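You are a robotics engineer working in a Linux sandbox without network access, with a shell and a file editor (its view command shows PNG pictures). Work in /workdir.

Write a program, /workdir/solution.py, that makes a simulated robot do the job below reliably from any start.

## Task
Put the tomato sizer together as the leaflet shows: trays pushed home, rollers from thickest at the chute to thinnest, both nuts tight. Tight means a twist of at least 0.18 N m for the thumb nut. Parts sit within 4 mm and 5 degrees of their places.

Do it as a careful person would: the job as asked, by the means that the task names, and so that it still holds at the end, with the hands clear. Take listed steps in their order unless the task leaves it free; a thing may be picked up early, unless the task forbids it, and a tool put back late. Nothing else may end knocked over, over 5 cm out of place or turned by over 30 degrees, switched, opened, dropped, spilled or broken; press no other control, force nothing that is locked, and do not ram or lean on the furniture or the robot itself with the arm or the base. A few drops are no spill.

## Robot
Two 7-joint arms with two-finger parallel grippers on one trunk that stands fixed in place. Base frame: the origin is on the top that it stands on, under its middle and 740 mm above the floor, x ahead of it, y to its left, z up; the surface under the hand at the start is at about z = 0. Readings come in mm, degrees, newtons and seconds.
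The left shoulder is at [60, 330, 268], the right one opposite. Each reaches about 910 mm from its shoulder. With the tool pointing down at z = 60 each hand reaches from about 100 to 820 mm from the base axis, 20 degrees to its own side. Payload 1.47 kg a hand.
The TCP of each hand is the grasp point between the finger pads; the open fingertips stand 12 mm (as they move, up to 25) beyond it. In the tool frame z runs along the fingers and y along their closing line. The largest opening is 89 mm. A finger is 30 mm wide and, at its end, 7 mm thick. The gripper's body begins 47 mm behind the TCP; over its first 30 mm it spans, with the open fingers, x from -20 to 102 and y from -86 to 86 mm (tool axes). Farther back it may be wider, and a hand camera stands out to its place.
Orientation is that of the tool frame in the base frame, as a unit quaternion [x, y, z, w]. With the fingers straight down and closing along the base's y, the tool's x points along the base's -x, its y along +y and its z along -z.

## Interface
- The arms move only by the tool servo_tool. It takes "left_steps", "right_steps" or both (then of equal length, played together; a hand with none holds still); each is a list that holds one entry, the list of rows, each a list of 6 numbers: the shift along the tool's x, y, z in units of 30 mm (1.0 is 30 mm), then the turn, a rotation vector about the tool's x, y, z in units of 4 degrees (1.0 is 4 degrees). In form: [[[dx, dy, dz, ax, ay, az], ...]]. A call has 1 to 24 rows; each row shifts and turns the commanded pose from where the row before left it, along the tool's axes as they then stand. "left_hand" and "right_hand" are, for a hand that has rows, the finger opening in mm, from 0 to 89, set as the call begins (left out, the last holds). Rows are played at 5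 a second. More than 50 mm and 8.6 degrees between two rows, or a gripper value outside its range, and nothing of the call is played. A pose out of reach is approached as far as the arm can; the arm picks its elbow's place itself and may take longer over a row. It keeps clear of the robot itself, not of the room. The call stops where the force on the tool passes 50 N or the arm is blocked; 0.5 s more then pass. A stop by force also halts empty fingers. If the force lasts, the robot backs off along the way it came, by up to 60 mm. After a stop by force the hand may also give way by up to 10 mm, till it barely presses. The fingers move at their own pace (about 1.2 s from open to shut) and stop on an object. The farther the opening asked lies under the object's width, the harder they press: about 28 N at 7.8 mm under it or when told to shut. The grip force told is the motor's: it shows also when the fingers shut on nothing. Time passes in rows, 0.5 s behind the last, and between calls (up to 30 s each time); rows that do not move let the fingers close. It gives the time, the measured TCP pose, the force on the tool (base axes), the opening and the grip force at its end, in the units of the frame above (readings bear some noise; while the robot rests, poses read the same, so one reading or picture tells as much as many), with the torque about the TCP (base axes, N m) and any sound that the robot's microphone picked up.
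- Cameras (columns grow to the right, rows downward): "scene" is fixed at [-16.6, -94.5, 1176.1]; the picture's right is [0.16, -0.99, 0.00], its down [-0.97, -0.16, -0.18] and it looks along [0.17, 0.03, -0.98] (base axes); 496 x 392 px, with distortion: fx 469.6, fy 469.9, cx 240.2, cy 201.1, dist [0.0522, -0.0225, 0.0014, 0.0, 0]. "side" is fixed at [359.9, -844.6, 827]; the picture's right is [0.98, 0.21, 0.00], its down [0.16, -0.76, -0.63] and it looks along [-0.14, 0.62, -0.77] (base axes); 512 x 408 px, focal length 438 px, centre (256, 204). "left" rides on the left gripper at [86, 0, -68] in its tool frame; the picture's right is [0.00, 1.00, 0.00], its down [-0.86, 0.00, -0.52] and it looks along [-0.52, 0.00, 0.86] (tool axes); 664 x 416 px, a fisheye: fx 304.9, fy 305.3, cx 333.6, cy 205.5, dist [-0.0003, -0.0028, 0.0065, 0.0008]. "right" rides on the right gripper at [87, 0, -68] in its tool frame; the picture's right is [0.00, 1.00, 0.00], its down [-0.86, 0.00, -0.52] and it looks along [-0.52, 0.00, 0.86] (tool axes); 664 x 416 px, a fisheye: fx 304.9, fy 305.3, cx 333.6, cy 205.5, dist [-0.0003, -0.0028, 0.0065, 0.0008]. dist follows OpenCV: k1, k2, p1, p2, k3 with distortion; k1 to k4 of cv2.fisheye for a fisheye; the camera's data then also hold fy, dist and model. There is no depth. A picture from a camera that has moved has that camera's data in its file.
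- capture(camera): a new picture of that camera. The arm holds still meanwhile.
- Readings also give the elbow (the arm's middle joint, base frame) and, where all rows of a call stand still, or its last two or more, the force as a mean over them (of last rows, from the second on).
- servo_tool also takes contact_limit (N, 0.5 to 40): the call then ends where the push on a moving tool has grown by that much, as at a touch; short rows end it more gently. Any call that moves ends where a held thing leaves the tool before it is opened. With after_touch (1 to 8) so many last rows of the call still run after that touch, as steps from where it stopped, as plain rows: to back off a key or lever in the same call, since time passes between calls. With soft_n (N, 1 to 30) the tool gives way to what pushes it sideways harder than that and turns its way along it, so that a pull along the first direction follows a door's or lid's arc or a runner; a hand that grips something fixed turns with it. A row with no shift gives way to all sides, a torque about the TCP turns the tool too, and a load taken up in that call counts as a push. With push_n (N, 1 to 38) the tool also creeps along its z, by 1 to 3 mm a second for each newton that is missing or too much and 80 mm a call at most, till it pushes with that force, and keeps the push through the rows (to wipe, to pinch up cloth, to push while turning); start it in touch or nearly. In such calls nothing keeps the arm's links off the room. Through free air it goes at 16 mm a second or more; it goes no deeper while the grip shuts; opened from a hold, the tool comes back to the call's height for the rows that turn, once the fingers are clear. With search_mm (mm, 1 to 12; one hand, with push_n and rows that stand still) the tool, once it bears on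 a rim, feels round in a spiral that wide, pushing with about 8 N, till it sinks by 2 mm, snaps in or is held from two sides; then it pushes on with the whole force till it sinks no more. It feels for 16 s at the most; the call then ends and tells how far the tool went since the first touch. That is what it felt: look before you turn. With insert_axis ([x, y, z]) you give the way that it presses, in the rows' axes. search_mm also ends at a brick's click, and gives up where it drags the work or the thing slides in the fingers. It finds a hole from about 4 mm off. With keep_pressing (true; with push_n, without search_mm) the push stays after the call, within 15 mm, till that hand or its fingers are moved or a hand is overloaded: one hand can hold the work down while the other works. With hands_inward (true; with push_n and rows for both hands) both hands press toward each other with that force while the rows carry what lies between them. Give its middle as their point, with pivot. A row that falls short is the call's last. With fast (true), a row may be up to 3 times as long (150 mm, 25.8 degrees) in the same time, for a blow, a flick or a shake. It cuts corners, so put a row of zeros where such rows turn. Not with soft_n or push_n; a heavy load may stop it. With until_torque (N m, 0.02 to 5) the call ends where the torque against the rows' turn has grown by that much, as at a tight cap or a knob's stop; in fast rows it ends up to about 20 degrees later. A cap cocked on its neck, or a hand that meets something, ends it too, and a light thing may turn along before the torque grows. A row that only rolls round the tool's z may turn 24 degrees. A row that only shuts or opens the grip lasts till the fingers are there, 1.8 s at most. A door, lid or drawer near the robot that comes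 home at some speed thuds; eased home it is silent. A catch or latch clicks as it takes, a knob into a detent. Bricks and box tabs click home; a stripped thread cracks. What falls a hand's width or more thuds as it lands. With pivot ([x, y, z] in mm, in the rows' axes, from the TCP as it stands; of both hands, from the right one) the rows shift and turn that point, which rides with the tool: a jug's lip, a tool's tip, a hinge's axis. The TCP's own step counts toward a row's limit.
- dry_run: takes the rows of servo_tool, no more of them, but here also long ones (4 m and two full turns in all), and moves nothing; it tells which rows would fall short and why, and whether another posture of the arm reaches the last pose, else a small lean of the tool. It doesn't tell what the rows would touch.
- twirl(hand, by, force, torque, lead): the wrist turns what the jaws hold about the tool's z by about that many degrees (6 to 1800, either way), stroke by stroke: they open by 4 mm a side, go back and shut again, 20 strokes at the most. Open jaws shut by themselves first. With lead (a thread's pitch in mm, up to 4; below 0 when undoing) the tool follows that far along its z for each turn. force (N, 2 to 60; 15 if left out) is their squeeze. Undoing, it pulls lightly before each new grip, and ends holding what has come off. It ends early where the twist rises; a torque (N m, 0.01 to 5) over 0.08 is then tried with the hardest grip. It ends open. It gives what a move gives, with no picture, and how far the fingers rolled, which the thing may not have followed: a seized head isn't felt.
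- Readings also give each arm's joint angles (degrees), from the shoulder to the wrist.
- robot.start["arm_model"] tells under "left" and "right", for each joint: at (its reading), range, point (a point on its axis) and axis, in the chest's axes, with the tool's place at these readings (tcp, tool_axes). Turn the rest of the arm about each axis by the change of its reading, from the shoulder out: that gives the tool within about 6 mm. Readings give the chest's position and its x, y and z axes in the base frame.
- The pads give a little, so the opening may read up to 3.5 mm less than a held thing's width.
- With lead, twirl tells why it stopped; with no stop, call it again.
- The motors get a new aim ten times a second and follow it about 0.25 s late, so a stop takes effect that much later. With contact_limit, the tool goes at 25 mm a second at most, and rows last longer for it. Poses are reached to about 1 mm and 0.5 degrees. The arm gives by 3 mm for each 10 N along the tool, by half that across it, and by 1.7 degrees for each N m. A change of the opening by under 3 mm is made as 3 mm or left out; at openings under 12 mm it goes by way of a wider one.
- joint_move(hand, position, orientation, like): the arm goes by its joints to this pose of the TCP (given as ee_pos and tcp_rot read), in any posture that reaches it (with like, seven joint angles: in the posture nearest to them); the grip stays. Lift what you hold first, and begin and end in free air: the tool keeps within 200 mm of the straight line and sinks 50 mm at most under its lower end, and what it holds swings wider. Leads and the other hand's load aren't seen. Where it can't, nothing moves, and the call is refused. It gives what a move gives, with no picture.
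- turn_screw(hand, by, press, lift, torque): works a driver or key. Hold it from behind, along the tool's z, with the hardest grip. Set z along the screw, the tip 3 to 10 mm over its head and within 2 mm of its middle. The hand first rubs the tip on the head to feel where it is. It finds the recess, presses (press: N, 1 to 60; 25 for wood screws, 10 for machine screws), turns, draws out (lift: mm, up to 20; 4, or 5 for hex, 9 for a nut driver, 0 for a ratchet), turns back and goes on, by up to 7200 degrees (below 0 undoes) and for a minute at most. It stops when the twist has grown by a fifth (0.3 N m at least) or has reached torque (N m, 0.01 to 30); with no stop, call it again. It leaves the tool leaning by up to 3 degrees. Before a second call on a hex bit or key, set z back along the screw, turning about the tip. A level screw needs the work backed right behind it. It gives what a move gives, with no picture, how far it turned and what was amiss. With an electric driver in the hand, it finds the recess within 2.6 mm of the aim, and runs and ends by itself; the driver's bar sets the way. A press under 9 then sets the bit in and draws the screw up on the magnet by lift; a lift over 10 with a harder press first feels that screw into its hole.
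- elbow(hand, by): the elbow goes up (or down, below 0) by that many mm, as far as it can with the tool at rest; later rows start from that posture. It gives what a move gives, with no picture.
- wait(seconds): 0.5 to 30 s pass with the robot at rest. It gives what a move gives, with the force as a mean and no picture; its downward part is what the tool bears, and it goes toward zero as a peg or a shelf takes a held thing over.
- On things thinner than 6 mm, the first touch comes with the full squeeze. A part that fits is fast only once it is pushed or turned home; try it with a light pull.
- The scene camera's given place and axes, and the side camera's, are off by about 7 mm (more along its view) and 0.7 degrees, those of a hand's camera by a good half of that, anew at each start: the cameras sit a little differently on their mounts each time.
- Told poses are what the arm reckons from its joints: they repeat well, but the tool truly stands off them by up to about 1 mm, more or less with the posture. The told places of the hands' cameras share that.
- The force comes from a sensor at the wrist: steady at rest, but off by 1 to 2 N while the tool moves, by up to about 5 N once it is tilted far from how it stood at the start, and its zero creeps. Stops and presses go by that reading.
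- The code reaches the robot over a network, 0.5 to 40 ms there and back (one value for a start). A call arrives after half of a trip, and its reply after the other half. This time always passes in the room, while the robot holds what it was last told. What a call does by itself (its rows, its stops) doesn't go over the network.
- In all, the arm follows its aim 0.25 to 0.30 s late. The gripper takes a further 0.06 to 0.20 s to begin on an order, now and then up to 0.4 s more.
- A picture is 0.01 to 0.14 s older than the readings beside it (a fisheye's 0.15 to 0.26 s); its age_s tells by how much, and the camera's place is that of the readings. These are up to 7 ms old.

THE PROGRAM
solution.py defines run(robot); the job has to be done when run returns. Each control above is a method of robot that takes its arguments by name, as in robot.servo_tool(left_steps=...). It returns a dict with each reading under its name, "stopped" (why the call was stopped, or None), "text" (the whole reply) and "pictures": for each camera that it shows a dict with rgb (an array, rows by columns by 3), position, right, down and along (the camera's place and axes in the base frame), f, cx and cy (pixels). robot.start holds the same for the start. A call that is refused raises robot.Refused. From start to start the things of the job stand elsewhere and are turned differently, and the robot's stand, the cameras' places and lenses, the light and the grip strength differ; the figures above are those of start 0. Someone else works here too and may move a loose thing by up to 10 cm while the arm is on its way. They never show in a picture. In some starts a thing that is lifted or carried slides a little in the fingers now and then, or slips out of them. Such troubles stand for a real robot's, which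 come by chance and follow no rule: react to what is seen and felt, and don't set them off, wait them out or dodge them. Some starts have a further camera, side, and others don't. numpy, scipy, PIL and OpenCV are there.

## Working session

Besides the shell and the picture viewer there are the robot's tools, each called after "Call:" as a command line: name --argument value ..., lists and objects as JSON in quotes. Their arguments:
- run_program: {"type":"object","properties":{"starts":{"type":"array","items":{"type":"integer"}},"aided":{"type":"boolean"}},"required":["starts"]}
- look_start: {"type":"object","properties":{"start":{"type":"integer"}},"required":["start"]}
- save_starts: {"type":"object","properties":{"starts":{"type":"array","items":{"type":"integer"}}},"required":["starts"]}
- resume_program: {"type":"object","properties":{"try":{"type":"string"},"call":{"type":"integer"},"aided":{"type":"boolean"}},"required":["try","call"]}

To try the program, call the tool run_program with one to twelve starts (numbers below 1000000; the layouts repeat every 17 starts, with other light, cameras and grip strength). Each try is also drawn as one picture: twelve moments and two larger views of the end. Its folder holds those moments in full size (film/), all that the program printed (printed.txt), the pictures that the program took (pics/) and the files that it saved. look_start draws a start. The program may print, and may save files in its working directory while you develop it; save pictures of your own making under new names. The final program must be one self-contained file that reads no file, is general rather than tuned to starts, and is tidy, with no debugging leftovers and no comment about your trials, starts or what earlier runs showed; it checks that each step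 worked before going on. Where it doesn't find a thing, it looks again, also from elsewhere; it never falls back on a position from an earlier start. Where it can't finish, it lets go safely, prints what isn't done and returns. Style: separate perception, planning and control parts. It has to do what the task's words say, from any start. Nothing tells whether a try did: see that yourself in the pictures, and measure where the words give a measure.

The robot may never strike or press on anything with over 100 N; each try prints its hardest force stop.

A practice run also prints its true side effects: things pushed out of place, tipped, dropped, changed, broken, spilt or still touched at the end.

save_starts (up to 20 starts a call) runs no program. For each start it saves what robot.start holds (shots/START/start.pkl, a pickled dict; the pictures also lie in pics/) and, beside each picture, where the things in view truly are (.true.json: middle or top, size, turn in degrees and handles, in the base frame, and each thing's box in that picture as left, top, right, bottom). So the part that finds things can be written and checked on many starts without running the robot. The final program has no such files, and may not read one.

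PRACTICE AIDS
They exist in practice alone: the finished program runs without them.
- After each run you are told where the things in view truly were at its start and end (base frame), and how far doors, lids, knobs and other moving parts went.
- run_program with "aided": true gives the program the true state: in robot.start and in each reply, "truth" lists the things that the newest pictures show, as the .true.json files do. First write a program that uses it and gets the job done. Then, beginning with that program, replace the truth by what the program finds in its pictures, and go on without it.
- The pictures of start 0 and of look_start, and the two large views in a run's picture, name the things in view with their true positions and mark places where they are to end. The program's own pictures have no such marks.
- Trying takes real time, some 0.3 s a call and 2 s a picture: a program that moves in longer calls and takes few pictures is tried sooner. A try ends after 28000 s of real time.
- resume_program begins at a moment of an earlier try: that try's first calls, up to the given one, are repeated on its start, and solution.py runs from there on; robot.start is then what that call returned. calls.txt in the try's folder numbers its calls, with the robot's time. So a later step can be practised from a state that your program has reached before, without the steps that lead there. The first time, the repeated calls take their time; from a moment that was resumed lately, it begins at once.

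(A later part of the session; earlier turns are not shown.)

```bash
cd /workdir && sed -n 1,330p src/c_see.py
```

```text
# =============================================================================
# Perception
# =============================================================================

class View:
    """One picture and its camera. A hand camera rides at mount on the tool."""

    def __init__(self, picture, tool=None, gap=None, mount=None):
        self.picture, self.tool, self.gap, self.mount = picture, tool, gap, mount
        if tool is None:
            self.pose = shift(*picture["position"])
            axes = np.array([picture["right"], picture["down"], picture["along"]], float).T
            self.pose[:3, :3] = Rotation.from_matrix(axes).as_matrix()
        else:
            self.pose = tool @ mount
        self.focal = np.array([picture["f"], picture.get("fy", picture["f"])])
        self.centre = np.array([picture["cx"], picture["cy"]])
        rgb = picture["rgb"].astype(np.float32)
        plain = rgb[(rgb.min(axis=2) > 30) & (rgb.max(axis=2) < 240)]
        self.rgb = cv2.GaussianBlur(rgb / np.median(plain / plain.mean(axis=1)[:, None], axis=0), (0, 0), 0.7)
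        self.grey = self.rgb.mean(axis=2)
        self.level = float(np.median(plain))
        self.hsv = cv2.cvtColor(self.rgb, cv2.COLOR_RGB2HSV)
        self._cache = {}

    def pixels(self, points):
        """Projects points that are given in the camera's axes."""
        k = self.picture.get("dist")
        if self.picture.get("model") == "fisheye":
            radius = np.maximum(np.linalg.norm(points[..., :2], axis=-1), 1e-9)
            t = np.minimum(np.arctan2(radius, points[..., 2]), 1.5)
            bent = t * (1 + k[0] * t ** 2 + k[1] * t ** 4 + k[2] * t ** 6 + k[3] * t ** 8)
            return self.centre + self.focal * points[..., :2] * (bent / radius)[..., None]
        flat = points[..., :2] / np.maximum(points[..., 2:], 1e-3)
        if k is not None:
            r2 = np.minimum((flat ** 2).sum(axis=-1, keepdims=True), 1.0)
            flat = flat * (1 + k[0] * r2 + k[1] * r2 ** 2)
        return self.centre + self.focal * flat

    def project(self, points):
        return self.pixels(apply(inverse(self.pose), points))

    def rays(self, pixels):
        """Lines of sight in base axes, leaving the small lens distortion aside."""
        flat = (pixels - self.centre) / self.focal
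        if self.picture.get("model") == "fisheye":
            angle = np.linalg.norm(flat, axis=-1, keepdims=True)
            return np.c_[unit(flat) * np.sin(angle), np.cos(angle)] @ self.pose[:3, :3].T
        return unit(np.c_[flat, np.ones(len(flat))]) @ self.pose[:3, :3].T

    def scale(self, point):
        """Pixels per mm at a point."""
        return self.focal[0] / np.linalg.norm(point - self.pose[:3, 3])

    @staticmethod
    def sample(image, pixels):
        """Image values at a two-dimensional array of pixel positions; zero outside."""
        return cv2.remap(image, pixels.astype(np.float32), None, cv2.INTER_LINEAR)

    def plan(self, image, grid):
        """The image as it falls on the points of a level grid."""
        return self.sample(image, self.project(grid))

    def usable(self, fingers=False):
        """1 where the picture shows the room: inside the lens's circle and not on the gripper."""
        if ("usable", fingers) not in self._cache:
            mask = np.zeros(self.grey.shape, np.float32)
            mask[3:-3, 3:-3] = 1
            if self.tool is not None:
                rows, columns = np.indices(mask.shape)
                mask[np.hypot(columns - self.centre[0], rows - self.centre[1]) > 1.08 * self.focal[0]] = 0
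                if not fingers:
                    for bounds in gripper_boxes(self.gap)[:-4]:
                        corners = self.project(apply(self.tool, box_points(bounds, 25)))
                        hull = cv2.convexHull(np.round(corners).astype(np.int32))
                        cv2.fillConvexPoly(mask, hull, 0)
                    mask = cv2.erode(mask, np.ones((5, 5)))
            self._cache["usable", fingers] = mask
        return self._cache["usable", fingers]

    def mask(self, colour):
        """1 where the picture has that colour."""
        if colour not in self._cache:
            hue, saturation, value = cv2.split(self.hsv)
            if colour == "black":
                around = cv2.blur(cv2.morphologyEx(self.grey, cv2.MORPH_CLOSE, np.ones((101, 101))), (31, 31))
                found = (value < 0.55 * np.minimum(around, 1.15 * self.level)) & (saturation < 0.4)
            else:
                middle, spread = HUES[colour]
                found = (np.abs(wrap(hue - middle)) < spread) & (saturation > 0.36) & (value * saturation > 9)
            self._cache[colour] = found.astype(np.float32)
        return self._cache[colour]

    def channel(self, colour):
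        """An image that steps up from the background onto a thing of that colour."""
        if colour is None:
            return self.grey
        if colour == "black":
            return -self.hsv[..., 2]
        pure = cv2.cvtColor(np.float32([[[HUES[colour][0], 1, 1]]]), cv2.COLOR_HSV2RGB)[0, 0]
        return self.rgb @ unit(pure - pure.mean())


@dataclass
class Term:
    """A model seen in a view. place maps the unknowns to its pose in the camera's axes."""
    view: View
    model: object
    place: object
    colour: str = None
    fingers: bool = False

    def match(self, unknowns, reach):
        """Looks across each model edge for the nearest clear edge in the picture."""
        view, pose = self.view, self.place(unknowns)
        points, along, inward = self.model.edges(inverse(pose)[:3, 3])
        spot = view.pixels(apply(pose, points))
        tangent = unit(view.pixels(apply(pose, points + 0.2 * along)) - spot)
        normal = tangent[:, ::-1] * [1, -1]
        normal *= np.sign(((view.pixels(apply(pose, points + 0.2 * inward)) - spot) * normal).sum(axis=1))[:, None]
        self.expected, self.shown = 0, 0.0
        self.points, self.spot, self.normal, self.weight = points[:0], spot[:0], normal[:0], np.zeros(0)
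        if not len(points):
            return
        seen = view.sample(view.usable(self.fingers), spot[:, None])[:, 0] > 0.99
        self.expected, self.shown = int(seen.sum()), float(seen.mean())
        if not seen.any():
            return
        points, spot, tangent, normal = points[seen], spot[seen], tangent[seen], normal[seen]
        offsets = np.arange(-reach - 1.5, reach + 1.6, 0.5)
        across = spot[:, None] + offsets[:, None] * normal[:, None]
        image = view.channel(self.colour)
        profile = sum(view.sample(image, across + k * tangent[:, None]) for k in (-1, 0, 1)) / 3
        slope = (profile[:, 4:] - profile[:, :-4]) / 2
        offsets, across = offsets[2:-2], across[:, 2:-2]
        score = slope * np.exp(-offsets ** 2 / (6 * reach ** 2))
        score[:, 1:-1] *= (slope[:, 1:-1] >= slope[:, 2:]) & (slope[:, 1:-1] >= slope[:, :-2])
        if self.colour in HUES:
            mask = view.mask(self.colour)
            score *= view.sample(mask, across + 2.5 * normal[:, None]) > 0.5
            score *= view.sample(mask, across - 3.0 * normal[:, None]) < 0.5
        if not self.fingers:
            score *= view.sample(view.usable(), across) > 0.99
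        best, rows = score[:, 1:-1].argmax(axis=1) + 1, np.arange(len(points))
        before, peak, after = (slope[rows, best + k] for k in (-1, 0, 1))
        offset = offsets[best] + 0.25 * np.clip((after - before) / np.maximum(2 * peak - before - after, 1e-6), -1, 1)
        found = score[rows, best] > 1.5
        self.points, self.normal = points[found], normal[found]
        self.spot = (spot + offset[:, None] * normal)[found]
        self.weight = np.minimum(peak[found] / 7, 1.0)

    def errors(self, unknowns):
        spot = self.view.pixels(apply(self.place(unknowns), self.points))
        return ((spot - self.spot) * self.normal).sum(axis=1)

    def support(self, unknowns, tolerance=1.3):
        """The share of the visible edges that the picture confirms."""
        return float((np.abs(self.errors(unknowns)) < tolerance).sum() / max(self.expected, 8))


def fit(terms, spread, reaches):
    """Robust least squares on edge distances; spread is each unknown's prior deviation."""
    spread = np.array(spread, float)
    unknowns, free = np.zeros(len(spread)), np.flatnonzero(spread)
    prior = np.diag(spread[free] ** -2)
    nudges = 1e-3 * np.eye(len(spread))[free]

    def errors(values):
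        return np.concatenate([term.errors(values) for term in terms])

    for reach in reaches:
        for term in terms:
            term.match(unknowns, reach)
        trust = np.concatenate([term.weight for term in terms]) ** 2
        now = errors(unknowns)
        slopes = np.array([errors(unknowns + nudge) - now for nudge in nudges]).T / 1e-3
        for _ in range(3):
            weighted = slopes.T * trust / (1 + (3 * now / reach) ** 2)
            change = np.linalg.solve(weighted @ slopes + prior, weighted @ now + prior @ unknowns[free])
            unknowns[free] -= change
            now = now - slopes @ change
    return unknowns


def level_grid(x, y, z, cell):
    """Points of a level grid; rows run along x, columns along y."""
    xs, ys = np.meshgrid(np.arange(*x, cell), np.arange(*y, cell), indexing="ij")
    return np.dstack([xs, ys, np.full(xs.shape, float(z))])


def gradient(image):
    image = cv2.GaussianBlur(image, (0, 0), 0.7)
    return np.dstack([cv2.Sobel(image, -1, 1, 0), cv2.Sobel(image, -1, 0, 1)]) / 8


def find_sizer(view):
    """The rough pose of the sizer, told by its notched wall tops, and a score from 0 to 1."""
    grid = level_grid((50, 750), (-850, 850), WALL_TOP + 2, 2.0)
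    slopes = gradient(np.log(view.plan(view.rgb.min(axis=2), grid) + 10))
    slopes /= np.linalg.norm(slopes, axis=2, keepdims=True) + 0.02
    patch = level_grid((-100, 101), (-150, 151), 0, 2.0)
    best = 0.0, None
    for yaw in range(-30, 31, 2):
        x, y, _ = np.moveaxis(apply(turn(z=-yaw), patch), 2, 0)
        inside = np.minimum(np.minimum(abs(x) - WALL_INNER, WALL_OUTER - abs(x)), WALL_HALF - abs(y))
        inside = np.minimum(inside, np.abs(y[..., None] - NOTCHES).min(axis=2) - NOTCH_HALF)
        template = gradient(np.clip(inside / 2 + 0.5, 0, 1).astype(np.float32))
        template /= np.linalg.norm(template, axis=2).sum()
        _, score, _, (column, row) = cv2.minMaxLoc(cv2.matchTemplate(slopes, template, cv2.TM_CCORR))
        if score > best[0]:
            best = score, shift(*(grid[row, column] - patch[0, 0])[:2]) @ turn(z=yaw)
    return best


def scan(views, model, poses, offsets, width, fingers=False):
    """Tries a wireframe at each pose and offset. Gives the pose with the clearest edges."""
    best = -np.inf, None
    for pose in poses:
        points = apply(pose, model.points) + offsets[:, None]
        across = width * model.brighter @ pose[:3, :3].T
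        score = 0
        for view, camera in views:
            bright, dark = (view.pixels(apply(inverse(camera), points + s * across)) for s in (1, -1))
            rise = np.log((view.sample(view.grey, bright) + 8) / (view.sample(view.grey, dark) + 8))
            seen = view.sample(view.usable(fingers), bright) * view.sample(view.usable(fingers), dark)
            score = score + (np.tanh(rise / (0.8 if fingers else 0.1)) * seen).mean(axis=1)
        if score.max() > best[0]:
            best = score.max(), shift(*offsets[score.argmax()]) @ pose
    return best[1]


def mount_by_fingers(views):
    """Where a hand's camera sits on the tool, told by the outline of the open fingers."""
    model = finger_wireframe(views[0].gap)
    offsets = np.array(list(itertools.product(np.arange(-12, 12.1, 1.5), np.arange(-9, 9.1, 1.0),
                                              np.arange(-15, 15.1, 1.5))))
    tool = scan([(view, HAND_CAMERA) for view in views], model, [np.eye(4)], offsets, 1.2, fingers=True)
    mount = inverse(tool) @ HAND_CAMERA
    terms = [Term(view, model, lambda x: inverse(mount @ step(x)), fingers=True) for view in views]
    return mount @ step(fit(terms, [3, 3, 3, 0.3, 0.3, 0.3], (4, 3, 2)))


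def calibrate(views, sizer, covers=()):
    """Fits the camera's mount and the sizer's pose to some views of one hand. Gives both and the support."""
    mount, frame, fingers = views[0].mount, sizer_wireframe(covers), finger_wireframe(views[0].gap)

    def frame_in(view, k):
        def place(x):
            slack = x[12 + 6 * k:18 + 6 * k]
            camera = shift(*slack[:3]) @ view.tool @ mount @ step(x[6:12]) @ turn(*slack[3:])
            return inverse(camera) @ sizer @ step(x[:6])
        return place

    terms = [Term(view, frame, frame_in(view, k)) for k, view in enumerate(views)]
    own = [Term(view, fingers, lambda x: inverse(mount @ step(x[6:12])), fingers=True) for view in views]
    spread = [12, 12, 1, 0, 0, 2] + [2, 2, 2, 0.5, 0.5, 0.5] + [0.3, 0.3, 0.3, 0.07, 0.07, 0.07] * len(views)
    x = fit(terms + own, spread, (9, 6, 4, 3, 2, 2))
    return mount @ step(x[6:12]), sizer @ step(x[:6]), np.mean([term.support(x) for term in terms])


def find_leaflet(view, sizer):
    """The pose of the leaflet's sheet behind the sizer, or None."""
    offsets = level_grid((70, 260), (-140, 141), 0, 4.0).reshape(-1, 3) @ sizer[:3, :3].T
    poses = [sizer @ turn(z=yaw) @ SHEET for yaw in range(-20, 21, 2)]
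    foot = scan([(view, view.pose)], leaflet_wireframe(25), poses, offsets, 4.0) @ inverse(SHEET)
    term = Term(view, leaflet_wireframe(8), lambda x: inverse(view.pose) @ foot @ step(x) @ SHEET)
    x = fit([term], [5, 5, 0, 0, 0, 2], (5, 3, 2))
    return foot @ step(x) @ SHEET if term.support(x, 2.0) > 0.45 else None


@dataclass(eq=False)
class Thing:
    """A part at a pose, with the shares of its outline and of its marks that pictures confirmed."""
    kind: Kind
    pose: np.ndarray
    support: float = 1.0
    marked: float = 0.5
    shown: float = 1.0
    quality: float = 0.0

    @property
    def middle(self):
        return apply(self.pose, self.kind.middle)

    @property
    def ends(self):
        return apply(self.pose, self.kind.middle + np.outer([-0.5, 0.5], [self.kind.size[0], 0, 0]))

    @property
    def points(self):
        return apply(self.pose, self.kind.points)

    @property
    def solid(self):
        return self.pose, self.kind.boxes

    @property
    def lowest(self):
        return self.points[:, 2].min()

    @property
    def merit(self):
        return self.support + (0.8 if self.kind is BAR else 0.4) * self.marked

    @property
    def laid_out(self):
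        """Whether it lies so that it can go straight to its seat."""
        return slant(self.pose) < 20 if self.kind.family == "roller" else slant(self.pose) < 4 and self.lowest < 1

    def overlaps(self, other):
        return (np.abs(apply(inverse(self.pose), other.middle) - self.kind.middle) < self.kind.size / 2).all()


def hidden(eye, points, solids):
    """Which points lie behind one of the solids, which are pairs of a pose and boxes."""
    result = np.zeros(len(points), bool)
    for pose, boxes in solids:
        local = inverse(pose)
        enter, leave = crossing(apply(local, eye), apply(local, points), boxes)
        result |= ((enter < leave) & (enter < 1) & (leave > 0)).any(axis=1)
    return result


@dataclass
class Cover:
    """What keeps a part from being seen: solids that may stand before it, and those of its own colour."""
    solids: list
    alike: list
```

```bash
cd /workdir && sed -n 330,628p src/c_see.py
```

```text
    alike: list

    def hides(self, eye, points):
        return hidden(eye, points, self.solids)

    def confuses(self, eye, points):
        return hidden(eye, eye + 3 * (points - eye), self.alike)


@dataclass
class Exposed:
    """The edges of a model at a pose that can be seen in spite of a cover."""
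    model: object
    pose: np.ndarray
    cover: Cover

    def edges(self, eye):
        points, along, inward = self.model.edges(eye)
        sight = apply(self.pose, eye), apply(self.pose, points)
        keep = ~self.cover.hides(*sight) & ~self.cover.confuses(*sight)
        return points[keep], along[keep], inward[keep]


def refit(views, thing, reach, cover=Cover([], []), spread=(20, 20, 0, 0, 0, 15), axes=None):
    """Fits a part that lies within reach (mm) of where it is thought to be.

    spread tells how far it may shift and turn in the given axes (else level ones at its middle).
    Of several views, each may point a little amiss.
    """
    kind, axes = thing.kind, shift(*thing.middle) if axes is None else axes
    if kind.family == "roller":
        cover = Cover(cover.solids + [(thing.pose, np.array(AXLES))], cover.alike)
    if kind is NUT and abs(thing.pose[2, 2]) > 0.99:
        spread = (*spread[:5], 0)
    own, scale = inverse(axes) @ thing.pose, np.mean([view.scale(thing.middle) for view in views])
    widest, tolerance = max(reach * scale, 3.0), max(1.0, 0.7 * scale)

    def seen_from(view, k):
        toward = inverse(view.pose) @ axes
        return lambda x: turn(*x[6 + 2 * k:8 + 2 * k]) @ toward @ step(x[:6]) @ own

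    def terms(model, colour):
        return [Term(view, Exposed(model, thing.pose, cover), seen_from(view, k), colour) for k, view in enumerate(views)]

    def support(group):
        expected = [term.expected for term in group]
        return np.dot([term.support(x, tolerance) for term in group], expected) / max(sum(expected), 1)

    outlines, marks = terms(kind, kind.colour), terms(kind.marks, None)
    slack = [0.03 * (len(views) > 1)] * 2 * len(views)
    x = fit(outlines + marks * int(scale > 1.1 and kind.family != "tray"), [*spread, *slack],
            np.geomspace(widest, 2.0, 3 + int(np.log2(widest))))
    for term in marks:
        term.match(x, 2.0)
    steepness = -unit(thing.middle - views[0].pose[:3, 3])[2]
    return Thing(kind, axes @ step(x[:6]) @ own, support(outlines),
                 support(marks) if sum(term.expected for term in marks) > 6 else 0.5,
                 max(term.shown for term in outlines), support(outlines) ** 2 * steepness * np.sqrt(scale))


def find_in_hand(view, thing, cover, lifted):
    """Fits a held part. Still on its ground it may lie off centre; lifted it may have sunk or tilted."""
    axes = level_axes(apply(view.tool, [0, 0, 17]), view.tool[:3, 1])
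    if lifted:
        spread = {"nut": (0, 0.2, 5, 0, 0, 0), "bar": (0, 0.2, 5, 0, 5, 0.3)}.get(thing.kind.family, (1, 0.2, 5, 0, 5, 0.3))
        starts = [shift(z=z) @ turn(y=tilt * spread[4]) for z, tilt in ((0, 0), (-5, 0), (-3, 1.5), (-3, -1.5))]
    else:
        spread, starts = (5, 0.2, 0, 0, 0, 0.3), [shift(x=x) for x in (0, 6, -6)]
    fits = [refit([view], Thing(thing.kind, axes @ start @ inverse(axes) @ thing.pose), 4, cover, spread, axes)
            for start in starts]
    return max(fits, key=lambda fitted: fitted.merit + 0.05 * (fitted is fits[0]))


def patches(view, colour, height):
    """Patches of a colour, taken to lie at that height: pose along the patch, length, width."""
    mask = cv2.morphologyEx((view.mask(colour) * view.usable()).astype(np.uint8), cv2.MORPH_OPEN, np.ones((3, 3)))
    eye = view.pose[:3, 3]
    for contour in cv2.findContours(mask, cv2.RETR_EXTERNAL, cv2.CHAIN_APPROX_NONE)[0]:
        rays = view.rays(contour[:, 0].astype(float))
        if len(rays) < 14 or rays[:, 2].max() > -0.25:
            continue
        outline = eye + rays * (height - eye[2]) / rays[:, 2:]
        centre, (length, width), heading = cv2.minAreaRect(outline[:, :2].astype(np.float32))
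        if length < width:
            length, width, heading = width, length, heading + 90
        yield shift(*centre) @ turn(z=heading), length, width


def identify(view, kinds, place, length, width, racked):
    """The part, of one of these kinds and the right way up, that a patch shows whole; else None."""
    fits = []
    for kind in kinds:
        low, high = kind.boxes.min(axis=(0, 1)), kind.boxes.max(axis=(0, 1))
        tab = low[0] + high[0]
        if 0.85 * (kind.size[0] - tab) < length < 1.2 * (kind.size[0] - tab) + 25 and -0.4 < width / kind.size[1] - 1 < 2:
            for heading in (0, 180) if tab else (0,):
                pose = place @ turn(z=heading) @ shift(x=-tab / 2) @ (shift(z=RACK_HEIGHT) if racked else kind.sides[0])
                walls = [(pose @ shift(z=-RACK_HEIGHT), RACK_BOXES[:2])] if racked else []
                fits.append(refit([view], Thing(kind, pose), 12, Cover(walls, [])))
    best = max(fits, key=lambda thing: thing.merit, default=None)
    return best if best and best.support > 0.72 and best.shown > 0.75 else None


class Carving:
    """The room round a place, in cells: where several views show a colour, and where they rule it out."""
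    CELL = 4.0

    def __init__(self, views, colour, near, cover):
        self.corner = np.r_[near[:2] - 180, -6.0]
        cells = np.moveaxis(np.indices((91, 91, 40)), 0, 3) * self.CELL + self.corner
        flat = cells.reshape(len(cells), -1, 3)
        shown = np.array([view.plan(view.mask(colour), flat).ravel() > 0.5 for view in views])
        clear = np.array([view.plan(view.usable(), flat).ravel() > 0.99 for view in views])
        points, fresh = flat.reshape(-1, 3), shown & clear
        wanted = np.flatnonzero(fresh.any(axis=0))
        for k, view in enumerate(views):
            clear[k, wanted] &= ~cover.hides(view.pose[:3, 3], points[wanted])
            fresh[k, wanted] &= clear[k, wanted] & ~cover.confuses(view.pose[:3, 3], points[wanted])
        empty = ((clear & ~shown).any(axis=0) | (points[:, 2] < 0)).reshape(cells.shape[:3])
        filled = (fresh.sum(axis=0) >= 2).reshape(empty.shape) & ~empty
        self.field = ndimage.gaussian_filter(filled - ndimage.distance_transform_edt(empty).clip(0, 8) / 2, 0.7)
        self.sights = [(view.pose[:3, 3], seen.reshape(empty.shape)) for view, seen in zip(views, fresh)]
        labels, _ = ndimage.label(ndimage.binary_dilation(filled))
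        sizes = np.bincount(labels[filled], minlength=1)
        self.cells, self.lumps = cells, [filled & (labels == label) for label in np.argsort(-sizes)[:4] if sizes[label] > 25]

    def bounds(self, lump):
        """Planes through the cameras that touch a lump from all sides, as outward normals and offsets."""
        planes = []
        for eye, seen in self.sights:
            if (lump & seen).sum() > 10:
                rays = unit(self.cells[lump & seen] - eye)
                ahead = unit(rays.mean(axis=0))
                for side in apply(level_axes([0, 0, 0], ahead), np.insert(circle(1.0, 8), 1, 0, axis=1)):
                    normal = unit(side - ahead * np.percentile(rays @ side / (rays @ ahead), 99))
                    planes.append([*normal, normal @ eye])
        return np.array(planes).reshape(-1, 4)

    def best_pose(self, kind, lump):
        """The pose in which a part stays inside a lump and reaches its bounds, by a narrowing random search."""
        chance, planes = np.random.default_rng(0), self.bounds(lump)
        points = (kind.points - kind.middle)[chance.permutation(len(kind.points))[:150]]
        places, turns = chance.choice(self.cells[lump], 2000), Rotation.random(2000, 0)
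        for scatter in np.geomspace(15, 1, 14):
            spots = places[:, None] + points @ turns.as_matrix().transpose(0, 2, 1)
            inside = ndimage.map_coordinates(self.field, np.moveaxis((spots - self.corner) / self.CELL, 2, 0), order=1, cval=-1)
            short = (planes[:, 3] - (spots @ planes[:, :3].T).max(axis=1)).clip(0, 20)
            order = np.argsort(short.sum(axis=1) / 150 - inside.clip(None, 0.4).mean(axis=1))
            pose = shift(*places[order[0]]) @ turn(*turns[order[0]].as_rotvec(degrees=True))
            kept, noise = np.tile(order[:80], 10), chance.normal(0, scatter, (2, 800, 3)) * (np.arange(800) >= 80)[:, None]
            places, turns = places[kept] + 0.6 * noise[0], Rotation.from_rotvec(noise[1], degrees=True) * turns[kept]
        return pose @ shift(*-kind.middle)


def tidy_pose(kind, pose):
    """Of the poses that look the same, the most upright; a round part gets a level y."""
    up = pose[2, :3]
    angles = {"roller": (-bearing(up[:0:-1]), 0, 0), "nut": (0, 0, bearing(up)), "bar": (180 * (up[2] < 0), 0, 0)}
    return pose @ about(kind.middle, turn(*angles.get(kind.family, (0, 0, 0))))


def locate(views, kind, near, cover):
    """A part that may lie anywhere near a place and any way up, from several views; else None."""
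    variants = {"tray": [turn(z=z) @ turn(x=x) for z in (0, 180) for x in (0, 90, 180, 270)],
                "bar": [turn(x=x) for x in (0, 45, 90, 135)], "roller": [np.eye(4)],
                "nut": [turn(z=z) @ turn(x=x) for x, z in ((0, 0), (180, 0), (90, 0), (90, 90), (90, 180), (90, 270))]}
    carving = Carving(views, kind.colour, near, cover)
    for lump in carving.lumps:
        rough, fits = carving.best_pose(kind, lump), []
        for variant in variants[kind.family]:
            thing = Thing(kind, rough @ about(kind.middle, variant))
            for reach in (7, 3):
                thing = refit(views, thing, reach, cover, (8, 8, 8, 12, 12, 12))
            thing.pose = tidy_pose(kind, thing.pose)
            flat = Thing(kind, kind.settled(thing.pose))
            raised = thing.middle[2] - flat.middle[2]
            if abs(raised) < 5:
                fits.append((0.08, refit(views, flat, 3, cover)))
            if raised > 3 and thing.lowest > -3:
                fits.append((0.0, thing))
        _, best = max(fits, key=lambda entry: entry[0] + entry[1].merit, default=(0, None))
        if best: dbg('  locate', kind.name, len(views), lump.sum(), apply(rough, kind.middle), best.middle, round(slant(best.pose)), round(best.lowest, 1), round(best.support, 2), round(best.marked, 2), round(best.shown, 2), sorted({(round(float(b + t.merit), 2), round(slant(t.pose))) for b, t in fits})[::-1][:4])  # DEV
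        if best and best.support > 0.5 and best.shown > 0.3:
            best.quality = np.inf
            return best
    return None


class Scene:
    """What is known of the table: the sizer, the leaflet, the rack and the parts.

    upset holds the colours of which a part has fallen; one view doesn't tell how these lie.
    """
    WORK_AREA = box((-400, 340), (-560, 510), (-50, 200))
    MAST = np.eye(4), np.array([box((-50, 50), (-50, 50), (0, 1000))])
    UNSEEN = np.array([box((90, 350), (-260, 260), (0, 130)), box((160, 350), (-260, 260), (130, 270))])

    def __init__(self, shoulders):
        self.sizer = self.leaflet = self.rack = None
        self.loose, self.fitted, self.hints, self.upset = [], {}, [], set()
        self.rack_filled = 0
        self.columns = [(shift(*at), np.array([box((-55, 55), (-55, 55), (0, 400))])) for at in shoulders]

    def fixtures(self):
        """Until the leaflet has been seen, all the room behind the sizer counts as taken."""
        leaflet = (self.sizer, self.UNSEEN) if self.leaflet is None else (self.leaflet, SHEET_BOXES)
        solids = [self.MAST, (self.sizer, SIZER_BOXES), (self.sizer, SURROUNDINGS), leaflet, (self.rack, RACK_BOXES)]
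        return [solid for solid in solids if solid[0] is not None]

    def things(self, without=None):
        return [thing for thing in self.loose + list(self.fitted.values()) if thing is not without]

    def solids(self, without=None):
        return self.fixtures() + [thing.solid for thing in self.things(without)]

    def cover(self, colour, without=None):
        alike = [(thing.pose, thing.kind.boxes + [[-2.5], [2.5]]) for thing in self.things(without)
                 if thing.kind.colour == colour]
        alike += [(self.leaflet, SHEET_BOXES), (self.rack if colour == "black" else None, RACK_BOXES)]
        return Cover([solid for solid in self.solids(without) + self.columns if solid[1] is not self.UNSEEN],
                     [solid for solid in alike if solid[0] is not None])

    def within(self, point):
        local = apply(inverse(self.sizer), point)
        return (self.WORK_AREA[0] < local).all() and (local < self.WORK_AREA[1]).all()

    def known(self, kind):
        return [thing for thing in self.loose if thing.kind is kind]

    def missing(self, kind):
        return sum(seat.kind is kind for seat in SEATS) > sum(thing.kind is kind for thing in self.things())

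    def forget(self, thing):
        self.loose = [other for other in self.loose if other is not thing]

    def hint(self, kind, point):
        self.hints.insert(0, (kind.colour, shift(*point[:2]), kind.size[0] * kind.size[1]))

    def gone(self, view, thing):
        """Whether the view shows the place of a thing without it."""
        eye = view.pose[:3, 3]
        outline = apply(thing.pose, thing.kind.edges(apply(inverse(thing.pose), eye))[0])
        points = 0.7 * outline + 0.3 * thing.middle
        pixels = view.project(points)[:, None]
        seen = view.sample(view.usable(), pixels)[:, 0] > 0.99
        seen &= ~self.cover(thing.kind.colour, thing).hides(eye, points)
        return (unit(thing.middle - eye)[2] < -0.5 and seen.mean() > 0.6
                and view.sample(view.mask(thing.kind.colour), pixels)[seen].mean() < 0.2)

    def notice(self, view):
        """Takes over what a view shows of the loose parts. Patches that it can't name become hints."""
        eye, close = view.pose[:3, 3], view.tool is not None
        self.loose = [thing for thing in self.loose if not (close and self.gone(view, thing))]
        for kinds in COLOUR_GROUPS:
            colour, kinds = kinds[0].colour, [kind for kind in kinds if self.missing(kind) or self.known(kind)]
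            explained = [solid for solid in [(self.leaflet, SHEET_BOXES)] if self.leaflet is not None]
            explained += [(thing.pose, thing.kind.boxes + [[-4], [4]]) for thing in self.fitted.values()
                          if thing.kind.colour == colour]
            for place, length, width in patches(view, colour, kinds[0].size[2] / 2) if kinds else ():
                centre = apply(place, [0, 0, kinds[0].size[2] / 2])
                if not self.within(centre) or hidden(eye, centre[None], explained)[0]:
                    continue
                thing = close and colour not in self.upset and identify(view, kinds, place, length, width, self.racked(kinds, centre))
                if thing:
                    self.add(thing)
                elif width > 0.4 * kinds[-1].size[1] and length < 1.5 * kinds[0].size[0] + 60:
                    self.hints.append((colour, place, length * width))
        self.find_rack()

    def racked(self, kinds, point):
        """Whether a part seen at a point is to be taken as a roller in the rack."""
        return kinds[0].family == "roller" and (
            self.rack_filled < len(ROLLERS) or (np.abs(apply(inverse(self.rack), point)[:2]) < [45, 125]).all())

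    def add(self, thing):
        """Takes a part over, unless it is known better already or would have to lie inside the sizer."""
        single = thing.kind.family in ("tray", "roller")
        rivals = [old for old in self.loose if old.kind.colour == thing.kind.colour
                  and (old.overlaps(thing) or single and old.kind is thing.kind)]
        inside = (np.abs(apply(inverse(self.sizer), thing.middle)[:2]) < [WALL_OUTER, WALL_HALF]).all()
        if thing.quality == np.inf or not inside and all(thing.quality > old.quality or not old.overlaps(thing) for old in rivals):
            self.loose = [old for old in self.loose if old not in rivals] + [thing]

    def leads(self, kind):
        """Places where an unnamed patch of a part's colour was seen, the likeliest first."""
        area = kind.size[0] * kind.size[1]
        hints = sorted((hint for hint in self.hints if hint[0] == kind.colour),
                       key=lambda hint: abs(np.log(hint[2] / area)))
        taken = [shift(*thing.middle) for thing in self.things() if thing.kind.colour == kind.colour]
        for _, place, _ in hints:
            if all(distance(place, other) > 20 for other in taken):
                yield place[:3, 3]

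    def find_rack(self):
        racked = [thing for thing in self.loose
                  if thing.kind.family == "roller" and abs(thing.pose[2, 3] - RACK_HEIGHT) < 2]
        if len(racked) >= max(self.rack_filled, 1) and "blue" not in self.upset:
            centre = np.mean([thing.pose[:2, 3] for thing in racked], axis=0)
            self.rack, self.rack_filled = shift(*centre) @ turn(z=bearing(racked[0].pose[:, 0])), len(racked)
```

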